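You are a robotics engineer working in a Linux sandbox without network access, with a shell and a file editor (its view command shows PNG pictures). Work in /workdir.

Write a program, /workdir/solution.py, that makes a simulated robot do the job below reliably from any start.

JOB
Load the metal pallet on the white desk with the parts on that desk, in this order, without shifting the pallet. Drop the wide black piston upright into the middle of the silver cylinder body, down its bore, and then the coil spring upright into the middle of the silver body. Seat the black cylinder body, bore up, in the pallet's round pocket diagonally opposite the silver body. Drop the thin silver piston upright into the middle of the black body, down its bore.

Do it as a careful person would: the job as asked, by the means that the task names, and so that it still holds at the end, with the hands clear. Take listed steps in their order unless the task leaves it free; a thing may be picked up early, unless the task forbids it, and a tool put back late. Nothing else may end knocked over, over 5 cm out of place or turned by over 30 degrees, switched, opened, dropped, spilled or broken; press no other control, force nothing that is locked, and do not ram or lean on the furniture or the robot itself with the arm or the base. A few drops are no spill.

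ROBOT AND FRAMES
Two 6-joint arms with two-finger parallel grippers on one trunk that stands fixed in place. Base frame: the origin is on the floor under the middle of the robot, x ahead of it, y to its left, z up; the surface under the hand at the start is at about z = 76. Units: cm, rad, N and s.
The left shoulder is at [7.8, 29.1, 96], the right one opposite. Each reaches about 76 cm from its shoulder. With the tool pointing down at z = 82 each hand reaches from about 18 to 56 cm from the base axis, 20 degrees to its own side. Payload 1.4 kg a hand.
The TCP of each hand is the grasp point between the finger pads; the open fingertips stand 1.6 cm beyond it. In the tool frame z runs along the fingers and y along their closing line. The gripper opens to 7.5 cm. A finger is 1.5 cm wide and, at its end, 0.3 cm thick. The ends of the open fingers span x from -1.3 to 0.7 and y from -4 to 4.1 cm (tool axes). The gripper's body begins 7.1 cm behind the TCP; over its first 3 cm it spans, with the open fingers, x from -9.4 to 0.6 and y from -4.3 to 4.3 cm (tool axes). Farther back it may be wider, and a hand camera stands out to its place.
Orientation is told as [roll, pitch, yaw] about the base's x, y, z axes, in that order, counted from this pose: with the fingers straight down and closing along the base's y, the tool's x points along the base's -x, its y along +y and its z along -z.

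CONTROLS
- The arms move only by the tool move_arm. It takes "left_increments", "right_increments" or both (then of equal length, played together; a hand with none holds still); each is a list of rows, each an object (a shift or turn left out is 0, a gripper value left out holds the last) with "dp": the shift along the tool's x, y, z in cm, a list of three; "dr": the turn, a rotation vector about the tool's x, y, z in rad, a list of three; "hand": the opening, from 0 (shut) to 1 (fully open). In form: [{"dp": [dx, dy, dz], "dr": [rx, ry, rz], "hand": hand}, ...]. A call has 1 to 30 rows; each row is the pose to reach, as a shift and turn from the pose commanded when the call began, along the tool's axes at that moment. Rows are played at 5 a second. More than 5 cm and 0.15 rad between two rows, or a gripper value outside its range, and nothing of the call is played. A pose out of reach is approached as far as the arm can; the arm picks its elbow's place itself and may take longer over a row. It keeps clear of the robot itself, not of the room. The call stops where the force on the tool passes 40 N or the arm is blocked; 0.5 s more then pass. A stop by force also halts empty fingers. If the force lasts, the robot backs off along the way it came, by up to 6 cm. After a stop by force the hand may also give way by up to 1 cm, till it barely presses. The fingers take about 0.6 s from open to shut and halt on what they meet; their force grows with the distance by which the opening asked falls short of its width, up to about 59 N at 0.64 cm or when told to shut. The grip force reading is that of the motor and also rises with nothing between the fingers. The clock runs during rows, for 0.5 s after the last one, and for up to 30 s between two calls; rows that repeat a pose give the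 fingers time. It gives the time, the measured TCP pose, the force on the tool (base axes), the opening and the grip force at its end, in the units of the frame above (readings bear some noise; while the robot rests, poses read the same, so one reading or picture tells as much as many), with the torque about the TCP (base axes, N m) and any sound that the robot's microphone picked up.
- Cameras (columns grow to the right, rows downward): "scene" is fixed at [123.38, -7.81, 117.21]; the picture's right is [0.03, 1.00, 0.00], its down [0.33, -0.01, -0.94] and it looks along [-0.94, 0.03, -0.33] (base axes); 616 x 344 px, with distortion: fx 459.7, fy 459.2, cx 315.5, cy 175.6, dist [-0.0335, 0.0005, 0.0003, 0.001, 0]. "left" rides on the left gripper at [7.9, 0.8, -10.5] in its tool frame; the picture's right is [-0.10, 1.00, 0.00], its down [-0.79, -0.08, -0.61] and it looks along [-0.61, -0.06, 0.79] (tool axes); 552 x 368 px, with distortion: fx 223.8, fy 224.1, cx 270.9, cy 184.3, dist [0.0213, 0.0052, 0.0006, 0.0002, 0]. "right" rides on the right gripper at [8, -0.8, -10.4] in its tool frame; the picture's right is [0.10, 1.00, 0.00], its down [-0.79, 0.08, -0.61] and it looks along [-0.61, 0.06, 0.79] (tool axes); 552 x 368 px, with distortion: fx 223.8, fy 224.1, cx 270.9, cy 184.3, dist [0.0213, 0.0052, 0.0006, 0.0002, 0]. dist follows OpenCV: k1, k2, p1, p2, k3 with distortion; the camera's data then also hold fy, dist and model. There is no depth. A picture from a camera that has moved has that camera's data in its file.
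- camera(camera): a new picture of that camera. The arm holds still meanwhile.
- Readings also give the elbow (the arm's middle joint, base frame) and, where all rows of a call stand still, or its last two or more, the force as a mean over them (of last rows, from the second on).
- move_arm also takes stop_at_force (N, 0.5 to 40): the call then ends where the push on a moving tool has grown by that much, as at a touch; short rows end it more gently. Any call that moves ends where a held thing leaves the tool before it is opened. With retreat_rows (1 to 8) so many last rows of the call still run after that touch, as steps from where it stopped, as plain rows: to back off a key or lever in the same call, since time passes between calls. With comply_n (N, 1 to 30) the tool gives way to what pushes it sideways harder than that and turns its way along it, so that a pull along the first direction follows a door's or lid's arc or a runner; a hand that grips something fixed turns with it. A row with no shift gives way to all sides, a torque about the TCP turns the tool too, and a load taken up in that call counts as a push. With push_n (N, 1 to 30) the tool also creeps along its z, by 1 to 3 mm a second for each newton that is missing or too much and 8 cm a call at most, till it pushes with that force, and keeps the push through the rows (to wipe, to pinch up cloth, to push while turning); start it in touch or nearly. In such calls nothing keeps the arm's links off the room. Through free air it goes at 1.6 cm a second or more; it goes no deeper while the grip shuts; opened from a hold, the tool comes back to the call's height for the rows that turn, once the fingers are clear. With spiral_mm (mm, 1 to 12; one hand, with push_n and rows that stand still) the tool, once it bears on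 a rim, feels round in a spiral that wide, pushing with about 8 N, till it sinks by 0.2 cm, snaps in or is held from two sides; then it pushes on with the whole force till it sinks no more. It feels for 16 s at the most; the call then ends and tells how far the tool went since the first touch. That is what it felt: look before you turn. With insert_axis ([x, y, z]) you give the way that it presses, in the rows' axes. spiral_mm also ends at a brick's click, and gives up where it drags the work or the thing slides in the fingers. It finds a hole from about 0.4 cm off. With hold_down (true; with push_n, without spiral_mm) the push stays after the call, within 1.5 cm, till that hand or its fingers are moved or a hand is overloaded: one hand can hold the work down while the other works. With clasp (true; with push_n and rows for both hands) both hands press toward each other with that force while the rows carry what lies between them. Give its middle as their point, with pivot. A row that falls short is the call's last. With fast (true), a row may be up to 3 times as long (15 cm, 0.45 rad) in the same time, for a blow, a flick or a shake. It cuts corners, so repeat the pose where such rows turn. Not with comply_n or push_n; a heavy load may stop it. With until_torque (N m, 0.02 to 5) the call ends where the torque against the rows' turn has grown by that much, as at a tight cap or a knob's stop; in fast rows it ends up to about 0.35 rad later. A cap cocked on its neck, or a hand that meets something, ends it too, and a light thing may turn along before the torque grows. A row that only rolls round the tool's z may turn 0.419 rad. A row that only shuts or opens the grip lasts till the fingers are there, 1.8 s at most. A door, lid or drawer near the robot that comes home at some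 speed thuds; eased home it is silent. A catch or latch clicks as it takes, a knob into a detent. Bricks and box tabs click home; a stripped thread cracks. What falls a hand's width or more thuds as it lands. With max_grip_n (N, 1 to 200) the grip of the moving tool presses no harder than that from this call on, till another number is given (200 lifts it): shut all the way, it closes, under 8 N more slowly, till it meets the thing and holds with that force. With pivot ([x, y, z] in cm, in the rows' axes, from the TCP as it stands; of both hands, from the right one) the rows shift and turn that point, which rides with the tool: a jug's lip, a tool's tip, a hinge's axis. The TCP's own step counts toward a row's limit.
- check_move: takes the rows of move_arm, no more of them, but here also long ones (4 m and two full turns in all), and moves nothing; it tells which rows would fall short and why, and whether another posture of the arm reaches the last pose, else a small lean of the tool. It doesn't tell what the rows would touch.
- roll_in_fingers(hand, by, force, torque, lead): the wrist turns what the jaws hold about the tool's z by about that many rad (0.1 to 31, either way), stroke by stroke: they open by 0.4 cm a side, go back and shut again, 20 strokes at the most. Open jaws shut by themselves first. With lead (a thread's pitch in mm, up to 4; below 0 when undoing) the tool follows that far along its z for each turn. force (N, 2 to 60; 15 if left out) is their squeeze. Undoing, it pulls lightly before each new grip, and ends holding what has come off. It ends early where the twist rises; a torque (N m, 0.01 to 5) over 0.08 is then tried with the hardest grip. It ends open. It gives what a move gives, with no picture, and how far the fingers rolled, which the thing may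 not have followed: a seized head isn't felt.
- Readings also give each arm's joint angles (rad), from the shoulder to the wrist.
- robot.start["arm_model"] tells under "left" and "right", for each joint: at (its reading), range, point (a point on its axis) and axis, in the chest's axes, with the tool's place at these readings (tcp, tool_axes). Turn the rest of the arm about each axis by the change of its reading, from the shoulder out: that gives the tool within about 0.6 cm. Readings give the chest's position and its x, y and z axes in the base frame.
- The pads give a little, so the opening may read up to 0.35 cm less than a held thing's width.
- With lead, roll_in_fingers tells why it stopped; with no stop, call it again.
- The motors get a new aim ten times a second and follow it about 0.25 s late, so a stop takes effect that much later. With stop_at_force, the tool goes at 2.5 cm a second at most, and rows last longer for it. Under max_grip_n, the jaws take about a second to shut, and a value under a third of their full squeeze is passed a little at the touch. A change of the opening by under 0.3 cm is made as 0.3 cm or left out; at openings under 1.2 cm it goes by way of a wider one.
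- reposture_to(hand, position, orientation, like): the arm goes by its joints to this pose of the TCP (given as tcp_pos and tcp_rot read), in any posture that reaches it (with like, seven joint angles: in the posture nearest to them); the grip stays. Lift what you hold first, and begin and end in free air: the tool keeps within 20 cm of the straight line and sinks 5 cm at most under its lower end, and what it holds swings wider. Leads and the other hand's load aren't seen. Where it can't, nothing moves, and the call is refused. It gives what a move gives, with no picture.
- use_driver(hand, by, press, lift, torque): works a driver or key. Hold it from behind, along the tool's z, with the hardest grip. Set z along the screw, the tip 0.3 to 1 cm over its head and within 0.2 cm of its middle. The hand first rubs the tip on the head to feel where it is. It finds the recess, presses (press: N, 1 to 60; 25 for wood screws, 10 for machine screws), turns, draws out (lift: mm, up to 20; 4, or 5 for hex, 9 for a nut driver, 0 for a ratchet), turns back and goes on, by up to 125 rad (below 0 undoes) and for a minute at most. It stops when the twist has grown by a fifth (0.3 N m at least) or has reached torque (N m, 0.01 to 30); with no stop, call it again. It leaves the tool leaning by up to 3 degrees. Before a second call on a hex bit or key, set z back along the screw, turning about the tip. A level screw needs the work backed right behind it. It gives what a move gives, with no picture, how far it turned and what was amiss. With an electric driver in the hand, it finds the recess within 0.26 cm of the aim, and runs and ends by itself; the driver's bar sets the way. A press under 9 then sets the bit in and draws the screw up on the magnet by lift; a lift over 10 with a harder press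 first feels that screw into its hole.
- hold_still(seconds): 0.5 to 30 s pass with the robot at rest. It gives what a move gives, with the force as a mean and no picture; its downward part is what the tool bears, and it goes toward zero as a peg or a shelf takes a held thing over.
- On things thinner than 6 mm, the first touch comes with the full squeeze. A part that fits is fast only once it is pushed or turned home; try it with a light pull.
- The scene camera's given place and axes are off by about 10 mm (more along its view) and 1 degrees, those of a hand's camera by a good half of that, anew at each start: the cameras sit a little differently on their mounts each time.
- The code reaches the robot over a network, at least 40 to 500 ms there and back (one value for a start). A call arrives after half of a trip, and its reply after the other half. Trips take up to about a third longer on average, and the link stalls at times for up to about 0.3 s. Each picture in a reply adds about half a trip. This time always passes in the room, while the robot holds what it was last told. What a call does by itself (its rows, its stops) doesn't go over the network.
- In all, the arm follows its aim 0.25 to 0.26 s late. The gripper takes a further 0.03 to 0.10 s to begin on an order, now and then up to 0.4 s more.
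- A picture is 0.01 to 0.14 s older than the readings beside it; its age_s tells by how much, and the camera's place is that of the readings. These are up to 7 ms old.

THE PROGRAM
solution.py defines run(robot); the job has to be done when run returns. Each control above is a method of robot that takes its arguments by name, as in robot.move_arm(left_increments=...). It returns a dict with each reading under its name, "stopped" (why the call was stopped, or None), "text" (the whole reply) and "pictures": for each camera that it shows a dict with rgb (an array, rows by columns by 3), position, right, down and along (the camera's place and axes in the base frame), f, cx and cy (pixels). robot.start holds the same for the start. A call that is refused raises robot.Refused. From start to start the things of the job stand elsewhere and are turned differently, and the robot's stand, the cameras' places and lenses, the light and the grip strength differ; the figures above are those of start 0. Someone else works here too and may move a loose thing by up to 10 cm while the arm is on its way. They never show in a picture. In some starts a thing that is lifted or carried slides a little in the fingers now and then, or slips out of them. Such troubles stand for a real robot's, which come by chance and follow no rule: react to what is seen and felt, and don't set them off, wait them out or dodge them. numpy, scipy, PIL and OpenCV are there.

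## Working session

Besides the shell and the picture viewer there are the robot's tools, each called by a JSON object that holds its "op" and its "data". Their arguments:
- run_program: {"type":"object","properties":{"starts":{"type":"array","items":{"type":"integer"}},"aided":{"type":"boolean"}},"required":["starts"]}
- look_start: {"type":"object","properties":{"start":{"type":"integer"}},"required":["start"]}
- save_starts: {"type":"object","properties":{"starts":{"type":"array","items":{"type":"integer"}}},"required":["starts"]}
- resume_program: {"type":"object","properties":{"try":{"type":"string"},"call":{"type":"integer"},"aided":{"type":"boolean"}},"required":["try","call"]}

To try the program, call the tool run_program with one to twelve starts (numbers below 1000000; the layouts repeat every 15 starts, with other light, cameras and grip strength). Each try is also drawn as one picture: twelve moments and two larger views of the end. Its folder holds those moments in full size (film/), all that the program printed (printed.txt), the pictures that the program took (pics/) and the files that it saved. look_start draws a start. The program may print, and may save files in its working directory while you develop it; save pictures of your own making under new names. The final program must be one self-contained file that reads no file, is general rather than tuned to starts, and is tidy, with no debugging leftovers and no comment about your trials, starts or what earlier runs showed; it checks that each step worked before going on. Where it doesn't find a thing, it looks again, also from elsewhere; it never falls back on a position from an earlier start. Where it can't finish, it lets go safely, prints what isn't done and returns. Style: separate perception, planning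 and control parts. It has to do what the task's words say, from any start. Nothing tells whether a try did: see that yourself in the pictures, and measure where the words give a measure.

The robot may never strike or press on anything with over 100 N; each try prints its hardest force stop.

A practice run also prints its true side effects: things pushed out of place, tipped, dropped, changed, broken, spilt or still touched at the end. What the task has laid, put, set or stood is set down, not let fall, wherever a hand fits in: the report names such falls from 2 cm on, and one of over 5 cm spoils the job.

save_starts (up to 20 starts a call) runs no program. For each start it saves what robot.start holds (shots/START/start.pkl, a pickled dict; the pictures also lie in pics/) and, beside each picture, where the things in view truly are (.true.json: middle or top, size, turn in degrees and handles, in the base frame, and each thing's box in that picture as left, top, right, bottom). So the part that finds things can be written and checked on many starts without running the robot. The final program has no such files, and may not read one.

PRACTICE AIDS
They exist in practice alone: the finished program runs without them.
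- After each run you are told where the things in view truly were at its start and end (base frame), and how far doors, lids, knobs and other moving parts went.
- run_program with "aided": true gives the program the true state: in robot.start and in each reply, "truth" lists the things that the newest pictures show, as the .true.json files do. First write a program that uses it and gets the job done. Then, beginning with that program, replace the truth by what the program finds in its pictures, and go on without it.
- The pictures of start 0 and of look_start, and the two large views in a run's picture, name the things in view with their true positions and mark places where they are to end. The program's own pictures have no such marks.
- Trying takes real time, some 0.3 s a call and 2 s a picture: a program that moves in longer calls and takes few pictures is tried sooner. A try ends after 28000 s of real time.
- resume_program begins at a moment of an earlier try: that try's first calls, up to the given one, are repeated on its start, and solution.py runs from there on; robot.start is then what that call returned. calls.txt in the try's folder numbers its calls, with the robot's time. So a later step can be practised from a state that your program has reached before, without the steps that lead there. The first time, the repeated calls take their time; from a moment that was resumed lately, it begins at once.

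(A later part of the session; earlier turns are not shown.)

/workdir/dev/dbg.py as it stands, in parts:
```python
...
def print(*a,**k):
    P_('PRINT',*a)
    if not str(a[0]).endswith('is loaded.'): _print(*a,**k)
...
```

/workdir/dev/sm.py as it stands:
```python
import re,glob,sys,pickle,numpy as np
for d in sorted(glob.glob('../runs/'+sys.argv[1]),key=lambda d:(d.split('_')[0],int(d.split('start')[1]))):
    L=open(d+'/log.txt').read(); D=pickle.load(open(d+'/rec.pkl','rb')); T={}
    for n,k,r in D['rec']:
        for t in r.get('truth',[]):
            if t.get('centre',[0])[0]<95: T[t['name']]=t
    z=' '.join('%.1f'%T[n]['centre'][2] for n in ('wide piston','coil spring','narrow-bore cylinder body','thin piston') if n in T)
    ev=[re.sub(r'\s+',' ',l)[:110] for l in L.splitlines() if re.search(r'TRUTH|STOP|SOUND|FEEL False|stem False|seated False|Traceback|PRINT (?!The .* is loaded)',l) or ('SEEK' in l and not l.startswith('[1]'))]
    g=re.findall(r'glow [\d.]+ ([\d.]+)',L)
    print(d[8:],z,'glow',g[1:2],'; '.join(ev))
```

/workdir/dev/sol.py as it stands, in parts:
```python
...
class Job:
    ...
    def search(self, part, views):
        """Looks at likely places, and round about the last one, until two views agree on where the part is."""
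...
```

{"op": "run_program", "data": {"starts": [15,25,26,27,28,29,30,31,32,33,34,35], "aided": true}}

```text
start 15: the program ran to its end; ended at 277 s after 155 calls; force stops 0; side effects: none; picture: runs/018_start15/film.png
truly, at the start (base frame, cm): wide piston middle [41.9, -1.3, 77.0], turned -115.0 degrees; wide-bore cylinder body middle [56.0, -4.8, 80.7], turned 135.0 degrees; coil spring middle [47.4, 8.3, 76.7], turned 86.0 degrees; narrow-bore cylinder body middle [64.3, 21.2, 77.1], turned 5.0 degrees; pallet 04 front right pocket top [59.5, 8.0, 79.4], turned 135.0 degrees; thin piston middle [60.9, 15.6, 77.0], turned -168.0 degrees; enter key middle [40.6, -46.3, 78.5], slid to -0.0 (shut 0.0, open 0.2); laptop middle [44.7, -38.7, 77.2], turned -139.0 degrees; laptop lid middle [56.5, -52.3, 91.0], turned to 112.0 degrees (shut 0.0, open 130.0); workpiece pallet middle [57.8, 1.6, 78.0], turned 135.0 degrees; network plug middle [58.6, -23.8, 77.4], turned -139.0 degrees
truly, at the end (base frame, cm): wide piston middle [56.1, -4.7, 80.8], turned -131.0 degrees; wide-bore cylinder body middle [56.1, -4.8, 80.7], turned 134.0 degrees; coil spring middle [56.0, -4.7, 80.9], turned 67.0 degrees; narrow-bore cylinder body middle [59.5, 8.1, 80.6], turned -8.0 degrees; pallet 04 front right pocket top [59.5, 8.0, 79.4], turned 135.0 degrees; thin piston middle [59.4, 8.2, 80.8], turned -163.0 degrees; laptop middle [44.7, -38.7, 77.2], turned -139.0 degrees; enter key middle [40.6, -46.3, 78.5], slid to -0.0 (shut 0.0, open 0.2); network plug middle [58.6, -23.8, 77.4], turned -139.0 degrees; laptop lid middle [56.5, -52.3, 91.0], turned to 112.0 degrees (shut 0.0, open 130.0); workpiece pallet middle [57.8, 1.6, 78.0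], turned 135.0 degrees
truly, parts that move: enter key slides from 0 (shut) to 2 (open) mm: -0 at the start, -0 to -0 on the way, -0 at the end; laptop lid turns from 0 (shut) to 130 (open) degrees: 112 at the start, 112 to 112 on the way, 112 at the end

start 25: the program ran to its end; ended at 310 s after 142 calls; force stops 0; side effects: none; picture: runs/018_start25/film.png
truly, at the start (base frame, cm): wide piston middle [55.3, 12.9, 77.0], turned 57.0 degrees; wide-bore cylinder body middle [56.0, -4.7, 80.7], turned 135.0 degrees; coil spring middle [46.7, -4.9, 76.7], turned -177.0 degrees; narrow-bore cylinder body middle [60.7, 17.0, 77.1], turned -174.0 degrees; pallet 04 front right pocket top [59.4, 8.1, 79.4], turned 135.0 degrees; thin piston middle [48.3, 8.6, 77.0], turned -97.0 degrees; workpiece pallet middle [57.7, 1.7, 78.0], turned 135.0 degrees; network plug middle [58.6, -23.8, 77.4], turned -139.0 degrees; laptop middle [44.7, -38.7, 77.2], turned -139.0 degrees
truly, at the end (base frame, cm): wide piston middle [56.1, -4.7, 80.8], turned 35.0 degrees; wide-bore cylinder body middle [56.0, -4.7, 80.7], turned 135.0 degrees; coil spring middle [56.0, -4.6, 80.9], turned 178.0 degrees; narrow-bore cylinder body middle [59.4, 8.1, 80.6], turned 166.0 degrees; pallet 04 front right pocket top [59.4, 8.1, 79.4], turned 135.0 degrees; thin piston middle [59.4, 8.1, 80.8], turned -91.0 degrees; laptop middle [44.7, -38.7, 77.2], turned -139.0 degrees; enter key middle [40.6, -46.3, 78.5], slid to -0.0 (shut 0.0, open 0.2); network plug middle [58.6, -23.8, 77.4], turned -139.0 degrees; laptop lid middle [56.5, -52.3, 91.0], turned to 112.0 degrees (shut 0.0, open 130.0); workpiece pallet middle [57.7, 1.7, 78.0], turned 135.0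 degrees
truly, parts that move: enter key slides from 0 (shut) to 2 (open) mm: -0 at the start, -0 to -0 on the way, -0 at the end; laptop lid turns from 0 (shut) to 130 (open) degrees: 112 at the start, 112 to 112 on the way, 112 at the end

start 26: the program ran to its end; ended at 295 s after 140 calls; force stops 0; side effects: none; picture: runs/018_start26/film.png
truly, at the start (base frame, cm): wide piston middle [44.8, -1.3, 77.0], turned 113.0 degrees; wide-bore cylinder body middle [63.0, -4.6, 80.7], turned 135.0 degrees; coil spring middle [51.0, -8.7, 76.7], turned 156.0 degrees; narrow-bore cylinder body middle [51.7, 12.7, 77.1], turned 43.0 degrees; pallet 04 front right pocket top [66.5, 8.2, 79.4], turned 135.0 degrees; thin piston middle [48.5, 6.6, 77.0], turned -47.0 degrees; laptop middle [44.7, -38.7, 77.2], turned -139.0 degrees; network plug middle [58.6, -23.8, 77.4], turned -139.0 degrees; enter key middle [40.6, -46.3, 78.5], slid to -0.0 (shut 0.0, open 0.2); workpiece pallet middle [64.8, 1.8, 78.0], turned 135.0 degrees
truly, at the end (base frame, cm): wide piston middle [62.9, -4.5, 80.8], turned 97.0 degrees; wide-bore cylinder body middle [63.0, -4.6, 80.7], turned 130.0 degrees; coil spring middle [62.8, -4.5, 80.9], turned 154.0 degrees; narrow-bore cylinder body middle [66.5, 8.3, 80.6], turned 43.0 degrees; pallet 04 front right pocket top [66.5, 8.2, 79.4], turned 135.0 degrees; thin piston middle [66.5, 8.2, 80.8], turned -36.0 degrees; laptop middle [44.7, -38.7, 77.2], turned -139.0 degrees; enter key middle [40.6, -46.3, 78.5], slid to -0.0 (shut 0.0, open 0.2); network plug middle [58.6, -23.8, 77.4], turned -139.0 degrees; laptop lid middle [56.5, -52.3, 91.0], turned to 112.0 degrees (shut 0.0, open 130.0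)
truly, parts that move: enter key slides from 0 (shut) to 2 (open) mm: -0 at the start, -0 to -0 on the way, -0 at the end; laptop lid turns from 0 (shut) to 130 (open) degrees: 112 at the start, 112 to 112 on the way, 112 at the end

start 27: the program ran to its end; ended at 318 s after 153 calls; force stops 0; side effects: none; picture: runs/018_start27/film.png
truly, at the start (base frame, cm): wide piston middle [46.2, -0.4, 77.0], turned 52.0 degrees; wide-bore cylinder body middle [60.6, -2.2, 80.7], turned 135.0 degrees; coil spring middle [48.5, 3.7, 76.7], turned -99.0 degrees; narrow-bore cylinder body middle [70.9, 16.6, 77.1], turned 50.0 degrees; pallet 04 front right pocket top [64.0, 10.6, 79.4], turned 135.0 degrees; thin piston middle [65.8, 21.5, 77.0], turned 160.0 degrees; laptop middle [48.2, -35.2, 77.2], turned -139.0 degrees; network plug middle [62.1, -20.2, 77.4], turned -139.0 degrees; workpiece pallet middle [62.3, 4.2, 78.0], turned 135.0 degrees; enter key middle [44.2, -42.7, 78.5], slid to -0.0 (shut 0.0, open 0.2)
truly, at the end (base frame, cm): wide piston middle [60.4, -2.2, 80.8], turned 41.0 degrees; wide-bore cylinder body middle [60.5, -2.2, 80.7], turned 140.0 degrees; coil spring middle [60.4, -2.3, 80.9], turned -111.0 degrees; narrow-bore cylinder body middle [64.0, 10.6, 80.6], turned 45.0 degrees; pallet 04 front right pocket top [64.0, 10.6, 79.4], turned 135.0 degrees; thin piston middle [63.9, 10.5, 80.8], turned -164.0 degrees; laptop middle [48.2, -35.2, 77.2], turned -139.0 degrees; enter key middle [44.2, -42.7, 78.5], slid to -0.0 (shut 0.0, open 0.2); laptop lid middle [60.0, -48.8, 91.0], turned to 112.0 degrees (shut 0.0, open 130.0); network plug middle [62.1, -20.2, 77.4], turned -139.0 degrees;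 workpiece pallet middle [62.3, 4.2, 78.0], turned 135.0 degrees
truly, parts that move: enter key slides from 0 (shut) to 2 (open) mm: -0 at the start, -0 to -0 on the way, -0 at the end; laptop lid turns from 0 (shut) to 130 (open) degrees: 112 at the start, 112 to 112 on the way, 112 at the end
Trying again: the thin silver piston isn't where it was.

start 28: the program ran to its end; ended at 262 s after 140 calls; force stops 0; side effects: none; picture: runs/018_start28/film.png
truly, at the start (base frame, cm): wide piston middle [39.3, -6.5, 77.0], turned -23.0 degrees; wide-bore cylinder body middle [51.4, -16.2, 80.7], turned 135.0 degrees; coil spring middle [44.3, -6.9, 76.7], turned 144.0 degrees; narrow-bore cylinder body middle [58.2, 9.7, 77.1], turned -69.0 degrees; pallet 04 front right pocket top [54.9, -3.4, 79.4], turned 135.0 degrees; thin piston middle [45.9, 2.3, 77.0], turned 158.0 degrees; workpiece pallet middle [53.2, -9.8, 78.0], turned 135.0 degrees; laptop middle [41.2, -42.3, 77.2], turned -139.0 degrees; network plug middle [55.0, -27.3, 77.4], turned -139.0 degrees; enter key middle [37.1, -49.8, 78.5], slid to -0.0 (shut 0.0, open 0.2); laptop lid middle [52.9, -55.8, 91.0], turned to 112.0 degrees (shut 0.0, open 130.0)
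truly, at the end (base frame, cm): wide piston middle [51.4, -16.1, 80.8], turned -35.0 degrees; wide-bore cylinder body middle [51.5, -16.2, 80.7], turned 134.0 degrees; coil spring middle [51.5, -16.3, 80.9], turned 167.0 degrees; narrow-bore cylinder body middle [54.8, -3.4, 80.6], turned -77.0 degrees; pallet 04 front right pocket top [54.9, -3.4, 79.4], turned 135.0 degrees; thin piston middle [54.8, -3.4, 80.8], turned 146.0 degrees; laptop middle [41.2, -42.3, 77.2], turned -139.0 degrees; network plug middle [55.0, -27.3, 77.4], turned -139.0 degrees; enter key middle [37.1, -49.8, 78.5], slid to -0.0 (shut 0.0, open 0.2); workpiece pallet middle [53.2, -9.8, 78.0], turned 135.0 degrees; laptop lid middle [52.9, -55.8, 91.0], turned to 112.0 degrees (shut 0.0, open 130.0)
truly, parts that move: enter key slides from 0 (shut) to 2 (open) mm: -0 at the start, -0 to -0 on the way, -0 at the end; laptop lid turns from 0 (shut) to 130 (open) degrees: 112 at the start, 112 to 112 on the way, 112 at the end

start 29: the program ran to its end; ended at 324 s after 186 calls; force stops 0; side effects: none; picture: runs/018_start29/film.png
truly, at the start (base frame, cm): wide piston middle [45.7, 6.9, 77.0], turned 116.0 degrees; wide-bore cylinder body middle [60.1, -7.5, 80.7], turned 135.0 degrees; coil spring middle [49.2, 0.3, 76.7], turned 107.0 degrees; narrow-bore cylinder body middle [68.4, 21.8, 77.1], turned 149.0 degrees; pallet 04 front right pocket top [63.5, 5.3, 79.4], turned 135.0 degrees; thin piston middle [57.7, 18.2, 77.0], turned -138.0 degrees; workpiece pallet middle [61.8, -1.1, 78.0], turned 135.0 degrees; laptop middle [48.2, -35.2, 77.2], turned -139.0 degrees; network plug middle [62.1, -20.2, 77.4], turned -139.0 degrees
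truly, at the end (base frame, cm): wide piston middle [60.0, -7.5, 80.8], turned 105.0 degrees; wide-bore cylinder body middle [60.1, -7.6, 80.7], turned 134.0 degrees; narrow-bore cylinder body middle [63.5, 5.2, 80.6], turned 133.0 degrees; pallet 04 front right pocket top [63.5, 5.3, 79.4], turned 135.0 degrees; thin piston middle [63.4, 5.2, 80.8], turned -145.0 degrees; laptop middle [48.2, -35.2, 77.2], turned -139.0 degrees; enter key middle [44.2, -42.7, 78.5], slid to -0.0 (shut 0.0, open 0.2); laptop lid middle [60.0, -48.8, 91.0], turned to 112.0 degrees (shut 0.0, open 130.0); network plug middle [62.1, -20.2, 77.4], turned -139.0 degrees; workpiece pallet middle [61.8, -1.1, 78.0], turned 135.0 degrees
truly, parts that move: enter key slides from 0 (shut) to 2 (open) mm: -0 at the start, -0 to -0 on the way, -0 at the end; laptop lid turns from 0 (shut) to 130 (open) degrees: 112 at the start, 112 to 112 on the way, 112 at the end

start 30: the program ran to its end; ended at 248 s after 138 calls; force stops 0; side effects: none; picture: runs/018_start30/film.png
truly, at the start (base frame, cm): wide piston middle [41.9, -1.3, 77.0], turned -115.0 degrees; wide-bore cylinder body middle [56.0, -4.8, 80.7], turned 135.0 degrees; coil spring middle [47.4, 8.3, 76.7], turned 86.0 degrees; narrow-bore cylinder body middle [64.3, 21.2, 77.1], turned 5.0 degrees; pallet 04 front right pocket top [59.5, 8.0, 79.4], turned 135.0 degrees; thin piston middle [60.9, 15.6, 77.0], turned -168.0 degrees; workpiece pallet middle [57.8, 1.6, 78.0], turned 135.0 degrees; laptop middle [44.7, -38.7, 77.2], turned -139.0 degrees; network plug middle [58.6, -23.8, 77.4], turned -139.0 degrees
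truly, at the end (base frame, cm): wide piston middle [56.0, -4.9, 80.8], turned -130.0 degrees; wide-bore cylinder body middle [56.0, -4.8, 80.7], turned 135.0 degrees; coil spring middle [55.9, -5.0, 80.9], turned 69.0 degrees; narrow-bore cylinder body middle [59.5, 8.0, 80.6], turned -9.0 degrees; pallet 04 front right pocket top [59.5, 8.0, 79.4], turned 135.0 degrees; thin piston middle [59.4, 8.0, 80.8], turned -156.0 degrees; laptop middle [44.7, -38.7, 77.2], turned -139.0 degrees; enter key middle [40.6, -46.3, 78.5], slid to -0.0 (shut 0.0, open 0.2); network plug middle [58.6, -23.8, 77.4], turned -139.0 degrees; laptop lid middle [56.5, -52.3, 91.0], turned to 112.0 degrees (shut 0.0, open 130.0); workpiece pallet middle [57.8, 1.6, 78.0], turned 135.0 degrees
truly, parts that move: enter key slides from 0 (shut) to 2 (open) mm: -0 at the start, -0 to -0 on the way, -0 at the end; laptop lid turns from 0 (shut) to 130 (open) degrees: 112 at the start, 112 to 112 on the way, 112 at the end

start 31: the program ran to its end; ended at 287 s after 141 calls; force stops 0; side effects: none; picture: runs/018_start31/film.png
truly, at the start (base frame, cm): wide piston middle [58.5, -3.1, 77.0], turned 90.0 degrees; wide-bore cylinder body middle [65.4, -21.2, 80.7], turned 135.0 degrees; coil spring middle [60.1, -7.6, 76.7], turned -56.0 degrees; narrow-bore cylinder body middle [67.7, 2.0, 77.1], turned 26.0 degrees; pallet 04 front right pocket top [68.9, -8.5, 79.4], turned 135.0 degrees; thin piston middle [63.4, -5.4, 77.0], turned 41.0 degrees; laptop middle [41.2, -42.3, 77.2], turned -139.0 degrees; network plug middle [55.0, -27.3, 77.4], turned -139.0 degrees; enter key middle [37.1, -49.8, 78.5], slid to -0.0 (shut 0.0, open 0.2); laptop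 lid middle [52.9, -55.8, 91.0], turned to 112.0 degrees (shut 0.0, open 130.0); workpiece pallet middle [67.2, -14.8, 78.0], turned 135.0 degrees
truly, at the end (base frame, cm): wide-bore cylinder body middle [65.4, -21.3, 80.7], turned 133.0 degrees; coil spring middle [65.4, -21.3, 80.9], turned -72.0 degrees; narrow-bore cylinder body middle [68.9, -8.4, 80.6], turned 20.0 degrees; pallet 04 front right pocket top [68.9, -8.5, 79.4], turned 135.0 degrees; thin piston middle [68.9, -8.3, 80.8], turned 30.0 degrees; laptop middle [41.2, -42.3, 77.2], turned -139.0 degrees; network plug middle [55.0, -27.3, 77.4], turned -139.0 degrees; enter key middle [37.1, -49.8, 78.5], slid to -0.0 (shut 0.0, open 0.2); laptop lid middle [52.9, -55.8, 91.0], turned to 112.0 degrees (shut 0.0, open 130.0); workpiece pallet middle [67.2, -14.9, 78.0], turned 135.0 degrees
truly, parts that move: enter key slides from 0 (shut) to 2 (open) mm: -0 at the start, -0 to -0 on the way, -0 at the end; laptop lid turns from 0 (shut) to 130 (open) degrees: 112 at the start, 112 to 112 on the way, 112 at the end

start 32: the program ran to its end; ended at 298 s after 163 calls; force stops 0; side effects: none; picture: runs/018_start32/film.png
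truly, at the start (base frame, cm): wide piston middle [48.2, -9.5, 77.0], turned -86.0 degrees; wide-bore cylinder body middle [61.6, -10.4, 80.7], turned 135.0 degrees; coil spring middle [56.6, -13.0, 76.7], turned -137.0 degrees; narrow-bore cylinder body middle [65.1, 20.1, 77.1], turned -157.0 degrees; pallet 04 front right pocket top [65.1, 2.4, 79.4], turned 135.0 degrees; thin piston middle [43.4, 3.5, 77.0], turned -95.0 degrees; enter key middle [40.6, -46.3, 78.5], slid to -0.0 (shut 0.0, open 0.2); laptop middle [44.7, -38.7, 77.2], turned -139.0 degrees; laptop lid middle [56.5, -52.3, 91.0], turned to 112.0 degrees (shut 0.0, open 130.0); workpiece pallet middle [63.4, -4.0, 78.0], turned 135.0 degrees
truly, at the end (base frame, cm): wide piston middle [61.5, -10.3, 80.8], turned -96.0 degrees; wide-bore cylinder body middle [61.6, -10.3, 80.7], turned 136.0 degrees; narrow-bore cylinder body middle [65.0, 2.4, 80.6], turned -176.0 degrees; pallet 04 front right pocket top [65.1, 2.4, 79.4], turned 135.0 degrees; thin piston middle [65.0, 2.3, 80.8], turned -99.0 degrees; laptop middle [44.7, -38.7, 77.2], turned -139.0 degrees; enter key middle [40.6, -46.3, 78.5], slid to -0.0 (shut 0.0, open 0.2); network plug middle [58.6, -23.8, 77.4], turned -139.0 degrees; laptop lid middle [56.5, -52.3, 91.0], turned to 112.0 degrees (shut 0.0, open 130.0); workpiece pallet middle [63.3, -4.0, 78.0], turned 135.0 degrees
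truly, parts that move: enter key slides from 0 (shut) to 2 (open) mm: -0 at the start, -0 to -0 on the way, -0 at the end; laptop lid turns from 0 (shut) to 130 (open) degrees: 112 at the start, 112 to 112 on the way, 112 at the end
Trying again: the wide black piston isn't where it was.

start 33: the program ran to its end; ended at 319 s after 157 calls; force stops 0; side effects: none; picture: runs/018_start33/film.png
truly, at the start (base frame, cm): wide piston middle [53.0, 10.5, 77.0], turned 14.0 degrees; wide-bore cylinder body middle [64.8, -2.8, 80.7], turned 135.0 degrees; coil spring middle [44.6, 2.3, 76.7], turned 39.0 degrees; narrow-bore cylinder body middle [63.8, 21.2, 77.1], turned -102.0 degrees; pallet 04 front right pocket top [68.3, 10.0, 79.4], turned 135.0 degrees; thin piston middle [65.9, 14.8, 77.0], turned 122.0 degrees; network plug middle [58.6, -23.8, 77.4], turned -139.0 degrees; laptop middle [44.7, -38.7, 77.2], turned -139.0 degrees; workpiece pallet middle [66.5, 3.6, 78.0], turned 135.0 degrees
truly, at the end (base frame, cm): wide piston middle [64.7, -2.8, 80.8], turned -5.0 degrees; wide-bore cylinder body middle [64.7, -2.8, 80.7], turned 141.0 degrees; coil spring middle [64.8, -2.8, 80.9], turned 26.0 degrees; narrow-bore cylinder body middle [68.2, 10.0, 80.6], turned -134.0 degrees; pallet 04 front right pocket top [68.3, 10.0, 79.4], turned 135.0 degrees; thin piston middle [68.2, 10.0, 80.8], turned 114.0 degrees; laptop middle [44.7, -38.7, 77.2], turned -139.0 degrees; enter key middle [40.6, -46.3, 78.5], slid to -0.0 (shut 0.0, open 0.2); network plug middle [58.6, -23.8, 77.4], turned -139.0 degrees; laptop lid middle [56.5, -52.3, 91.0], turned to 112.0 degrees (shut 0.0, open 130.0)
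truly, parts that move: enter key slides from 0 (shut) to 2 (open) mm: -0 at the start, -0 to -0 on the way, -0 at the end; laptop lid turns from 0 (shut) to 130 (open) degrees: 112 at the start, 112 to 112 on the way, 112 at the end
Trying again: the black cylinder body isn't where it was.

start 34: the program ran to its end; ended at 277 s after 148 calls; force stops 0; side effects: none; picture: runs/018_start34/film.png
truly, at the start (base frame, cm): wide piston middle [41.2, 2.5, 77.0], turned 174.0 degrees; wide-bore cylinder body middle [62.3, -5.3, 80.7], turned 135.0 degrees; coil spring middle [45.8, -5.7, 76.7], turned 162.0 degrees; narrow-bore cylinder body middle [72.6, 12.8, 77.1], turned -8.0 degrees; pallet 04 front right pocket top [65.8, 7.5, 79.4], turned 135.0 degrees; thin piston middle [59.5, 9.2, 77.0], turned 47.0 degrees; workpiece pallet middle [64.1, 1.1, 78.0], turned 135.0 degrees; laptop middle [44.7, -38.7, 77.2], turned -139.0 degrees; network plug middle [58.6, -23.8, 77.4], turned -139.0 degrees
truly, at the end (base frame, cm): wide piston middle [62.3, -5.4, 80.8], turned 146.0 degrees; wide-bore cylinder body middle [62.3, -5.3, 80.7], turned 140.0 degrees; coil spring middle [62.4, -5.3, 80.9], turned 158.0 degrees; narrow-bore cylinder body middle [65.7, 7.5, 80.6], turned 9.0 degrees; pallet 04 front right pocket top [65.8, 7.5, 79.4], turned 135.0 degrees; thin piston middle [65.8, 7.5, 80.8], turned 46.0 degrees; laptop middle [44.7, -38.7, 77.2], turned -139.0 degrees; enter key middle [40.6, -46.3, 78.5], slid to -0.0 (shut 0.0, open 0.2); network plug middle [58.6, -23.8, 77.4], turned -139.0 degrees; laptop lid middle [56.5, -52.3, 91.0], turned to 112.0 degrees (shut 0.0, open 130.0)
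truly, parts that move: enter key slides from 0 (shut) to 2 (open) mm: -0 at the start, -0 to -0 on the way, -0 at the end; laptop lid turns from 0 (shut) to 130 (open) degrees: 112 at the start, 112 to 112 on the way, 112 at the end
Trying again: the coil spring isn't where it was.

start 35: the program ran to its end; ended at 255 s after 145 calls; force stops 0; side effects: none; picture: runs/018_start35/film.png
truly, at the start (base frame, cm): wide piston middle [48.9, 3.4, 77.0], turned -74.0 degrees; wide-bore cylinder body middle [52.3, -15.3, 80.7], turned 135.0 degrees; coil spring middle [36.9, -6.2, 76.7], turned -111.0 degrees; narrow-bore cylinder body middle [56.1, 12.5, 77.1], turned 17.0 degrees; pallet 04 front right pocket top [55.8, -2.5, 79.4], turned 135.0 degrees; thin piston middle [61.0, 4.0, 77.0], turned -153.0 degrees; workpiece pallet middle [54.0, -8.9, 78.0], turned 135.0 degrees; laptop middle [41.2, -42.3, 77.2], turned -139.0 degrees
truly, at the end (base frame, cm): wide piston middle [52.2, -15.2, 80.8], turned -89.0 degrees; wide-bore cylinder body middle [52.2, -15.3, 80.7], turned 142.0 degrees; coil spring middle [52.2, -15.2, 80.9], turned -133.0 degrees; narrow-bore cylinder body middle [55.8, -2.5, 80.6], turned 5.0 degrees; pallet 04 front right pocket top [55.7, -2.5, 79.4], turned 135.0 degrees; thin piston middle [55.7, -2.5, 80.8], turned -166.0 degrees; laptop middle [41.2, -42.3, 77.2], turned -139.0 degrees; network plug middle [55.0, -27.3, 77.4], turned -139.0 degrees; enter key middle [37.1, -49.8, 78.5], slid to -0.0 (shut 0.0, open 0.2); workpiece pallet middle [54.0, -8.9, 78.0], turned 135.0 degrees; laptop lid middle [52.9, -55.8, 91.0], turned to 112.0 degrees (shut 0.0, open 130.0)
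truly, parts that move: enter key slides from 0 (shut) to 2 (open) mm: -0 at the start, -0 to -0 on the way, -0 at the end; laptop lid turns from 0 (shut) to 130 (open) degrees: 112 at the start, 112 to 112 on the way, 112 at the end
```

```bash
cd /workdir/dev; python sm.py '018*'; grep -n "FEEL\|width\|=====\|stem\|glow" ../runs/018_start29/log.txt | head -60
```

```text
018_start15 80.8 80.9 80.6 80.8 glow ['2.10'] [136] FEEL False
018_start25 80.8 80.9 80.6 80.8 glow ['1.79'] 
018_start26 80.8 80.9 80.6 80.8 glow ['1.33'] 
018_start27 80.8 80.9 80.6 80.8 glow ['1.39'] [119] TRUTH thin piston [65.8, 21.5, 77.0] -> [68.7, 13.8, 77.0] tilt 0; [120] PRINT Trying again: the thin silver piston isn't where it was.
018_start28 80.8 80.9 80.6 80.8 glow ['4.07'] 
018_start29 80.8 80.9 80.6 80.8 glow ['1.68'] [101] FEEL False; [114] FEEL False; [128] FEEL False; [140] FEEL False
018_start30 80.8 80.9 80.6 80.8 glow ['1.70'] 
018_start31 80.8 80.9 80.6 80.8 glow ['1.76'] [132] TRUTH narrow-bore cylinder body [69.0, -8.5, 80.6] -> [68.7, -8.6, 81.0] tilt 13
018_start32 80.8 80.9 80.6 80.8 glow ['1.42'] [23] TRUTH wide piston [48.2, -9.5, 77.0] -> [40.5, -13.4, 77.0] tilt 0; [24] PRINT Trying again: the wide black piston isn't where it was.; [146] FEEL False; [154] TRUTH narrow-bore cylinder body [65.1, 2.5, 80.6] -> [64.8, 2.3, 81.0] tilt 13
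018_start33 80.8 80.9 80.6 80.8 glow ['1.15'] [84] TRUTH narrow-bore cylinder body [63.8, 21.2, 77.1] -> [68.5, 18.4, 77.1] tilt 0; [85] PRINT Trying again: the black cylinder body isn't where it was.; [138] FEEL False
018_start34 80.8 80.9 80.6 80.8 glow ['1.26'] [56] TRUTH coil spring [45.8, -5.7, 76.7] -> [48.4, -1.2, 76.7] tilt 0; [57] PRINT Trying again: the coil spring isn't where it was.; [139] TRUTH narrow-bore cylinder body [65.7, 7.6, 80.6] -> [65.6, 7.6, 81.0] tilt 13
018_start35 80.8 80.9 80.6 80.8 glow ['3.74'] [136] TRUTH narrow-bore cylinder body [55.7, -2.6, 80.6] -> [55.4, -2.6, 81.1] tilt 16; [138] TRUTH narrow-bore cylinder body [55.5, -2.6, 81.0] -> [55.8, -2.5, 80.6] tilt 0
52:[19] ===== wide black piston
74:[31] width 0 -> 0.65 16.5
87:[43] FEEL True
89:[44] width 1.6 -> 1.55 0.1
92:[46] width 0 -> 0.0 14.1
94:[47] width 1.6 -> 1.58 0.0
97:[50] glow 0.83 0.00
98:[50] stem True
100:[50] ===== coil spring
116:[60] width 0 -> 1.4 13.4
127:[70] FEEL True
129:[71] width 2.3 -> 2.3 0.0
132:[73] width 0 -> 0.0 12.2
134:[74] width 2.3 -> 2.3 0.1
137:[77] glow 1.40 1.68
139:[77] ===== black cylinder body
154:[88] width 0 -> 3.92 23.7
168:[101] FEEL False
182:[114] FEEL False
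197:[128] FEEL False
210:[140] FEEL False
223:[152] FEEL True
225:[153] width 4.8 -> 4.82 0.1
235:[157] ===== thin silver piston
247:[167] width 0 -> 0.65 50.0
259:[178] FEEL True
261:[179] width 1.6 -> 1.62 0.1
264:[181] width 0 -> 0.0 26.2
266:[182] width 1.6 -> 1.58 0.0
269:[185] glow 0.51 0.62
270:[185] stem True
```

```bash
cd /workdir/dev; sed -n 139,262p ../runs/018_start29/log.txt | cut -c1-170
```

```text
[77] ===== black cylinder body
[78]    go n 9 z 100.74
[79]    go n 10 z 89.48
[80] l black cylin q 0.82 sup 120 inn [-0.  -1.  -1.1 -1.8  2.6] err [ 0.1  0.7 -0.2] tilt 0/0
[80] l thin silver q 0.51 sup 59 inn [-0.1 -0.2  0.1  1.  -0.7] err [0.2 1.  0.3] tilt 0/0
[81] s black cylin q 0.72 sup 120 inn [ 0.   0.1 -0.1  0.2 -0. ] err [ 0.1  0.7 -0.2] tilt 0/0
[81] s thin silver q 0.75 sup 65 inn [ 0.   0.  -0.  -0.3  0.2] err [0.3 1.  0.3] tilt 0/0
[81] PLAN {'cost': 0.18, 'side': 'left', 'pitch': 0.86, 'pick_heading': -0.11, 'place_heading': -0.38, 'tilt': 0.05} 4.3s
[82]    go n 10 z 84.41
[83] l black cylin q 0.83 sup 119 inn [ 0.7 -0.8 -0.9 -1.8  4. ] err [ 0.2  0.7 -0.3] tilt 0/0
[84]    go n 4 z 80.98
[85] l black cylin q 0.75 sup 110 inn [ 0.3 -0.5 -0.1  0.3  2.3] err [ 0.2  0.8 -0.3] tilt 0/0
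[86]    go n 6 z 78.59 pad [-0.4  0.2 20.1]
[87] l black cylin q 0.82 sup 59 inn [ 0.2 -0.3  0.4  0.7  3.1] err [ 0.1  0.8 -0.2] tilt 0/0
[88]    go n 3 z 78.50 pad [ 0.   0.5 19.2]
[88] width 0 -> 3.92 23.7
[89] l black cylin q 0.85 sup 46 inn [ 0.3  0.1  0.4 -9.  -7.8] held [ 1.36 -0.03  2.26] ax [-0.75  0.   -0.66] err [ 0.2 -0.1  0.1] tilt 0/1
[90]    go n 4 z 79.63 foot [ 25.5 171.  -29.2] w 3.92 err [ 1.  -0.   0.4] tilt 1/0
[91] l black cylin q 0.87 sup 45 inn [ 0.1 -0.   0.  -0.5  0.3] held [ 1.35 -0.03  2.26] ax [-0.75  0.01 -0.66] err [ 1.   0.1 -0.2] tilt 1/0
[92]    go n 18 z 85.81 foot [-2.9  3.  32.2] w 3.92 err [ 0.2 -0.2  1.8] tilt 1/2
[93] l black cylin q 0.71 sup 48 inn [ 0.2 -0.1 -3.6  8.9 42.9] held [ 1.61 -0.03  2.52] ax [-0.78  0.   -0.62] err [ 0.9 -0.2 -2. ] tilt 1/5
[94]    go n 5 z 83.93 foot [-3.3  0.2 10.1] w 3.92 err [ 0.8 -0.7 -1.3] tilt 3/3
[95] l black cylin q 0.65 sup 44 inn [ 0.3 -0.   0.1  2.8  1.6] held [ 1.59 -0.03  2.52] ax [-0.78 -0.   -0.62] err [ 1.2 -0.6 -2.2] tilt 3/3
[96]    go n 8 z 82.72 foot [-5.  -4.4 -2. ] w 3.92 err [ 1.6 -0.1 -3.4] tilt 3/3
[97]    go n 8 z 82.73 foot [-2.2 -4.9 -1.8] w 3.92 err [ 1.9  0.3 -3.2] tilt 3/3
[98]    go n 8 z 82.76 foot [-0.2 -5.1 -1.6] w 3.92 err [ 1.6  1.2 -3. ] tilt 3/3
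[99]    go n 8 z 82.78 foot [ 3.5 -6.1 -1.4] w 3.92 err [ 1.5  0.9 -2.8] tilt 3/3
[100]    go n 8 z 82.73 foot [ 5.  -5.7 -1.9] w 3.92 err [ 1.2 -0.4 -3.3] tilt 2/3
[101]    go n 2 z 82.85 foot [ 6.2 -5.5 -0.6] w 3.92 err [ 1.3 -0.7 -2. ] tilt 3/3
[101] FEEL False
[102]    go n 3 z 83.17 foot [ 6.3 -5.4  2.5] w 3.92 err [ 1.5 -0.7 -0.9] tilt 2/3
[103]    go n 4 z 83.29 foot [-7.5 -2.6  3.7] w 3.92 err [ 2.  -0.6 -1.8] tilt 2/3
[104] l black cylin q 0.64 sup 48 inn [-0.1 -0.  -0.  -2.9  0.3] held [ 1.6  -0.04  2.52] ax [-0.78  0.   -0.62] err [ 2.1 -0.7 -2.6] tilt 2/3
[105]    go n 2 z 83.36 foot [-7.   0.   4.5] w 3.92 err [ 1.3 -0.5 -2. ] tilt 2/3
[106]    go n 8 z 82.67 foot [-10.3  -0.2  -2.5] w 3.92 err [ 1.3  0.6 -3.9] tilt 2/3
[107]    go n 8 z 82.72 foot [-6.4  1.4 -2. ] w 3.92 err [ 1.4 -0.5 -3.4] tilt 2/3
[108]    go n 8 z 82.72 foot [-4.8  3.4 -1.9] w 3.92 err [ 1.7 -0.2 -3.4] tilt 2/3
[109]    go n 8 z 82.73 foot [-2.5  3.4 -1.8] w 3.92 err [ 2.9  0.8 -3.2] tilt 2/3
[110]    go n 8 z 82.79 foot [-0.2  2.1 -1.3] w 3.92 err [ 1.4 -0.3 -2.7] tilt 2/3
[111]    go n 8 z 82.74 foot [ 2.9  3.5 -1.7] w 3.92 err [ 1.7 -1.2 -3.1] tilt 2/3
[112]    go n 8 z 82.69 foot [ 5.7  2.  -2.2] w 3.92 err [ 1.8  0.3 -2.6] tilt 3/3
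[113]    go n 8 z 82.72 foot [ 8.4  2.  -2. ] w 3.92 err [ 1.3 -0.7 -3.3] tilt 2/3
[114]    go n 2 z 82.80 foot [ 9.2  2.1 -1.1] w 3.92 err [ 1.  -0.9 -2.5] tilt 3/2
[114] FEEL False
[115]    go n 3 z 83.45 foot [7.9 2.1 5.4] w 3.92 err [ 1.8 -1.4 -1. ] tilt 2/3
[116]    go n 4 z 83.52 foot [-7.9  1.8  6.1] w 3.92 err [ 1.2 -0.5 -1.4] tilt 2/3
[117] l black cylin q 0.48 sup 48 inn [ 0.1 -0.   0.  -0.5 -0.8] held [ 1.6  -0.04  2.52] ax [-0.78  0.   -0.62] err [ 1.4 -0.6 -2.1] tilt 2/3
[118]    go n 2 z 83.58 foot [-8.2  4.9  6.7] w 3.92 err [ 2.  -0.7 -1.7] tilt 2/3
[119]    go n 2 z 83.68 foot [-6.7  4.2  7.7] w 3.92 err [ 2.1 -0.8 -2.7] tilt 3/3
[120]    go n 8 z 82.70 foot [-9.   0.6 -2.2] w 3.92 err [ 1.9 -1.  -3.6] tilt 2/3
[121]    go n 8 z 82.69 foot [-6.1  1.3 -2.2] w 3.92 err [ 0.7 -1.5 -3.6] tilt 2/3
[122]    go n 8 z 82.68 foot [-3.8  0.9 -2.4] w 3.92 err [ 0.8 -1.8 -3.8] tilt 2/3
[123]    go n 8 z 82.73 foot [-1.1  1.5 -1.8] w 3.92 err [ 1.3 -2.3 -3.2] tilt 3/2
[124]    go n 8 z 82.72 foot [ 1.4  1.7 -1.9] w 3.92 err [ 0.8 -1.1 -3.3] tilt 2/3
[125]    go n 8 z 82.63 foot [ 4.6  2.6 -2.8] w 3.92 err [ 1.1 -0.6 -3.2] tilt 0/3
[126]    go n 8 z 82.60 foot [ 6.5  2.6 -3.1] w 3.92 err [ 0.8 -0.4 -3.5] tilt 0/2
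[127]    go n 8 z 82.63 foot [ 7.9  2.6 -2.8] w 3.92 err [ 1.2 -1.  -3.2] tilt 0/3
[128]    go n 2 z 82.80 foot [ 8.5  2.6 -1.1] w 3.92 err [ 1.7 -0.2 -2.5] tilt 0/3
[128] FEEL False
[129]    go n 3 z 83.53 foot [7.3 2.6 6.2] w 3.92 err [ 1.6 -0.8 -2.2] tilt 1/3
[130]    go n 4 z 83.58 foot [-8.7 -2.8  6.7] w 3.92 err [ 0.6 -0.4 -1.8] tilt 0/2
[131] l black cylin q 0.70 sup 46 inn [  0.5  -0.    2.1   3.6 -20.1] held [ 1.41 -0.03  2.42] ax [-0.77 -0.   -0.64] err [ 1.1 -0.5 -0.4] tilt 0/1
[132]    go n 8 z 82.60 foot [-8.8 -4.7 -1.1] w 3.92 err [ 1.7  0.  -1.5] tilt 1/2
[133]    go n 8 z 82.59 foot [-7.  -4.7 -1.2] w 3.92 err [ 2.3  1.3 -1.7] tilt 0/2
[134]    go n 8 z 82.61 foot [-4.1 -5.1 -1. ] w 3.92 err [ 1.9  0.8 -1.4] tilt 0/2
[135]    go n 8 z 82.58 foot [-1.4 -6.2 -1.3] w 3.92 err [ 1.9  1.8 -1.7] tilt 1/2
[136]    go n 8 z 82.62 foot [ 1.1 -6.  -0.9] w 3.92 err [ 1.3 -0.1 -1.3] tilt 0/2
[137]    go n 8 z 82.65 foot [ 3.7 -6.  -0.6] w 3.92 err [ 1.6 -0.1 -1. ] tilt 0/1
[138]    go n 8 z 82.61 foot [ 5.  -5.8 -1. ] w 3.92 err [ 1.8 -0.4 -1.4] tilt 0/1
[139]    go n 8 z 82.62 foot [ 7.8 -6.  -0.8] w 3.92 err [ 1.4  0.3 -1.2] tilt 0/1
[140]    go n 2 z 82.71 foot [ 8.3 -6.   0.1] w 3.92 err [ 1.8  0.1 -0.3] tilt 0/1
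[140] FEEL False
[141]    go n 3 z 83.17 foot [ 7.3 -6.1  4.7] w 3.92 err [ 1.9 -0.6  0.3] tilt 1/2
[142]    go n 5 z 83.30 foot [-11.6  -4.6   5.8] w 3.92 err [ 1.3  0.1 -0.7] tilt 1/3
[143] l black cylin q 0.58 sup 46 inn [ 0.2 -0.  -0.1 -4.1 -7.3] held [ 1.4  -0.03  2.44] ax [-0.77 -0.   -0.64] err [ 1.3 -0.2 -0.9] tilt 1/2
[144]    go n 3 z 83.48 foot [-10.8   0.7   7.5] w 3.92 err [ 1.  -0.5 -1. ] tilt 2/3
[145]    go n 8 z 82.61 foot [-11.6  -0.5  -1.3] w 3.92 err [-0.1 -2.3 -1.7] tilt 2/3
[146]    go n 8 z 82.65 foot [-8.5  2.2 -0.8] w 3.92 err [ 1.8  0.  -1.3] tilt 2/3
[147]    go n 8 z 82.67 foot [-6.5  2.9 -0.7] w 3.92 err [ 1.9  0.9 -1.2] tilt 2/3
[148]    go n 8 z 82.59 foot [-3.5  2.3 -1.5] w 3.92 err [ 1.4  0.1 -1.9] tilt 2/3
[149]    go n 8 z 82.61 foot [-1.1  2.3 -1.3] w 3.92 err [ 1.6  0.2 -1.7] tilt 2/3
[150]    go n 8 z 82.62 foot [ 0.4  2.3 -1.2] w 3.92 err [ 2.1  0.6 -1.6] tilt 2/3
[151]    go n 8 z 82.14 foot [ 1.1  1.5 -6.1] w 3.92 err [ 2.4  0.5 -1.5] tilt 2/4
[152]    go n 2 z 82.19 foot [ 1.3  1.2 -5.6] w 3.92 err [ 2.5  0.2 -1. ] tilt 2/4
[152] FEEL True
[153]    go n 3 z 82.08 foot [ 1.   0.9 -6.7] w 4.82 err [ 2.2  0.1 -1.1] tilt 0/3
[153] width 4.8 -> 4.82 0.1
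[153] FOUND black cylinder body [64.3   6.38 79.39]  err [ 0.3 -0.  -1. ] tilt 0/0
[154]    go n 7 z 85.41
[155]    go n 3 z 87.24
[156]    go n 9 z 92.99
[157] FOUND black cylinder body [64.3   6.38 79.39]  err [ 0.3 -0.  -1. ] tilt 0/0
[157] l black cylin q 0.76 sup 92 inn [-0.2 -0.4 -0.1  2.2 -3.2] err [ 0.7  0.1 -1. ] tilt 0/0
[157] seated True
[157] FOUND black cylinder body [64.3   6.38 79.39]  err [ 0.3 -0.  -1. ] tilt 0/0
[157] PRINT The black cylinder body is loaded.
[157] ===== thin silver piston
[158]    go n 4 z 87.12
[159] l thin silver q 0.57 sup 60 inn [-0.  -0.3 -0.1  1.7  0. ] err [0.2 1.  0.3] tilt 0/0
[160] s thin silver q 0.75 sup 65 inn [ 0.   0.  -0.  -0.2  0.2] err [0.2 1.  0.3] tilt 0/0
[160] PLAN {'cost': 0.31, 'side': 'left', 'pitch': 0.91, 'pick_heading': -0.2, 'place_heading': -0.39, 'tilt': 0.1} 2.7s
[161]    go n 15 z 84.74
[162] l thin silver q 0.76 sup 65 inn [ 0.  -0.3 -0.1  0.4  0.2] err [0.2 0.9 0.3] tilt 0/0
[163]    go n 4 z 80.95
[164] l thin silver q 0.82 sup 62 inn [ 0.1 -0.8 -0.2 -0.4 -0.3] err [0.2 0.9 0.3] tilt 0/0
[165]    go n 6 z 78.69 pad [-0.6  0.4 21.2]
[166] l thin silver q 0.76 sup 57 inn [ 0.4 -0.2 -0.1 -0.5  1. ] err [0.2 0.9 0.3] tilt 0/0
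[167]    go n 3 z 78.61 pad [-1.   0.9 20.4]
[167] width 0 -> 0.65 50.0
[168] l thin silver q 0.77 sup 40 inn [ 0.2  0.8  0.3 -0.9  0.5] held [1.46 0.   2.32] ax [-0.79  0.   -0.61] err [0.4 0.7 0.5] tilt 0/0
[169]    go n 4 z 80.13 foot [-85.4 114.2 -40.3] w 0.65 err [ 0.1  0.6 -0.1] tilt 0/0
[170] l thin silver q 0.78 sup 40 inn [ 0.1 -0.   0.1  3.3 -5.4] held [ 1.44 -0.    2.34] ax [-0.79 -0.   -0.61] err [ 0.   0.7 -0.5] tilt 0/0
[171]    go n 15 z 86.30 foot [-4.1  3.6 20.6] w 0.65 err [-0.3  0.5 -1. ] tilt 5/5
[172] l thin silver q 0.76 sup 40 inn [ 0.1 -0.  -0.1  2.9  7.9] held [ 1.43 -0.    2.35] ax [-0.79 -0.   -0.61] err [ 0.2  0.5 -0.4] tilt 5/5
[173]    go n 4 z 84.85 foot [-6.  -0.1  6. ] w 0.65 err [-0.3 -0.2 -0.6] tilt 6/6
[174] l thin silver q 0.78 sup 19 inn [ 0.1  0.  -0.1  9.4 16.4] held [ 1.44 -0.    2.36] ax [-0.8  -0.01 -0.6 ] err [-0.  -0.2 -0.7] tilt 6/6
[175]    go n 8 z 84.27 foot [-4.6 -1.2  0.1] w 0.65 err [-0.3  0.1 -0.4] tilt 6/7
[176]    go n 8 z 84.19 foot [-2.4 -1.3 -0.7] w 0.65 err [-0.3  1.2 -1.3] tilt 6/7
[177]    go n 8 z 83.67 foot [-2.8 -1.6 -6. ] w 0.65 err [ 0.3 -0.1 -0.6] tilt 6/7
[178]    go n 2 z 83.77 foot [-2.4 -1.6 -5. ] w 0.65 err [-0.4  0.8  0.4] tilt 6/7
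[178] FEEL True
[179]    go n 3 z 83.77 foot [-2.3 -1.8 -4.9] w 1.62 err [-0.4 -0.4 13.5] tilt 0/7
[179] width 1.6 -> 1.62 0.1
[180]    go n 2 z 83.77
```

```bash
cd /workdir/dev; cat > q4.py <<'E'
import re,glob,sys,numpy as np
rows=[]
for d in sorted(sum((glob.glob('../runs/'+a) for a in sys.argv[1:]),[])):
    part=None;cur=[];prev=None
    for l in open(d+'/log.txt'):
        m=re.search(r'===== (.*)',l)
        if m: part=m.group(1)[:5]
        m=re.search(r'go n (\d+) z \S+ foot \[(.*?)\]',l)
        if m:
            f=np.array(m.group(2).split(),float)
            if m.group(1)=='8' and abs(f[2])<12 and abs(f[0])<20: cur.append(f)
            elif not cur: prev=f
        if 'FEEL' in l:
            if cur: rows.append((part,d[8:],'True' in l,prev,np.array(cur)))
            cur=[]
for p in ('wide ','coil ','black','thin '):
    R=[r for r in rows if r[0]==p]
    ok=[r for r in R if r[2]]
    print(p,len(R),'ok',len(ok),'side first stroke mean %.1f sd %.1f'%(np.mean([r[4][0,1] for r in ok]),np.std([r[4][0,1] for r in ok])),'strokes',np.bincount([len(r[4]) for r in ok]))
    print('   ok sides',np.sort([r[4][max(0,len(r[4])-2),1] for r in ok]))
    for r in R:
        if not r[2]: print('   fail',r[1],'pre',r[3],'side',r[4][:,1],'ahead',r[4][[0,-1],0],'z',r[4][[0,-1],2])
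E
python q4.py '017*' '018*'
```

```text
wide  22 ok 22 side first stroke mean 0.6 sd 1.0 strokes [ 0  0  0  1 13  8]
   ok sides [-1.4 -1.3 -1.  -0.8 -0.7 -0.5 -0.4 -0.2 -0.2 -0.1 -0.1  0.3  0.4  0.4
  0.5  0.7  0.8  0.8  0.8  1.3  1.3  1.4]
coil  22 ok 22 side first stroke mean 0.7 sd 1.2 strokes [ 0  0 12  9  1]
   ok sides [-2.9 -1.7 -1.7 -1.2 -0.5 -0.2 -0.   0.   0.1  0.1  0.2  1.   1.4  1.5
  1.5  1.7  1.8  1.8  1.9  1.9  2.1  2.7]
black 26 ok 22 side first stroke mean -0.6 sd 1.5 strokes [ 0  0  0  0 10 11  0  1]
   ok sides [-3.3 -2.7 -2.4 -2.  -1.9 -1.6 -1.3 -0.9 -0.9 -0.9 -0.8 -0.8 -0.5 -0.
  0.   0.2  0.2  0.2  0.5  0.6  1.6  2.3]
   fail 018_start29 pre [-3.3  0.2 10.1] side [-4.4 -4.9 -5.1 -6.1 -5.7] ahead [-5.  5.] z [-2.  -1.9]
   fail 018_start29 pre [-7.   0.   4.5] side [-0.2  1.4  3.4  3.4  2.1  3.5  2.   2. ] ahead [-10.3   8.4] z [-2.5 -2. ]
   fail 018_start29 pre [-6.7  4.2  7.7] side [0.6 1.3 0.9 1.5 1.7 2.6 2.6 2.6] ahead [-9.   7.9] z [-2.2 -2.8]
   fail 018_start29 pre [-8.7 -2.8  6.7] side [-4.7 -4.7 -5.1 -6.2 -6.  -6.  -5.8 -6. ] ahead [-8.8  7.8] z [-1.1 -0.8]
thin  27 ok 22 side first stroke mean -0.4 sd 1.4 strokes [ 0  0  1  7 11  1  2]
   ok sides [-3.  -3.  -2.2 -2.1 -2.  -1.7 -1.6 -1.6 -1.5 -1.3 -1.3 -0.9 -0.6 -0.2
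 -0.1  0.2  0.2  0.4  0.4  1.4  1.9  4.9]
   fail 017_start21 pre [-2.8  0.9  9.1] side [ 0.3 -0.6 -0.8 -0.8] ahead [-4.4 -0.9] z [-0.6 -5.6]
   fail 017_start21 pre [-8.   0.3  6.1] side [4.  3.8 3.9 4.7 4.3 4.5 4.9 6.  5.9] ahead [-9.3  8.8] z [-0.5  0.2]
   fail 018_start15 pre [-5.6 -0.3  8.4] side [-4.2 -4.9 -6.  -6.2 -6.3] ahead [-5.8  5. ] z [0.1 0.4]
   fail 018_start32 pre [-5.   1.   5.4] side [1.7 1.8 2.5 3.3 2.7 2.6] ahead [-4.5  6.3] z [-0.2  0. ]
   fail 018_start33 pre [-4.3  0.5  9. ] side [-3.9 -6.  -7.5 -7.9 -7.4] ahead [-4.8  5. ] z [0.3 0.3]
```

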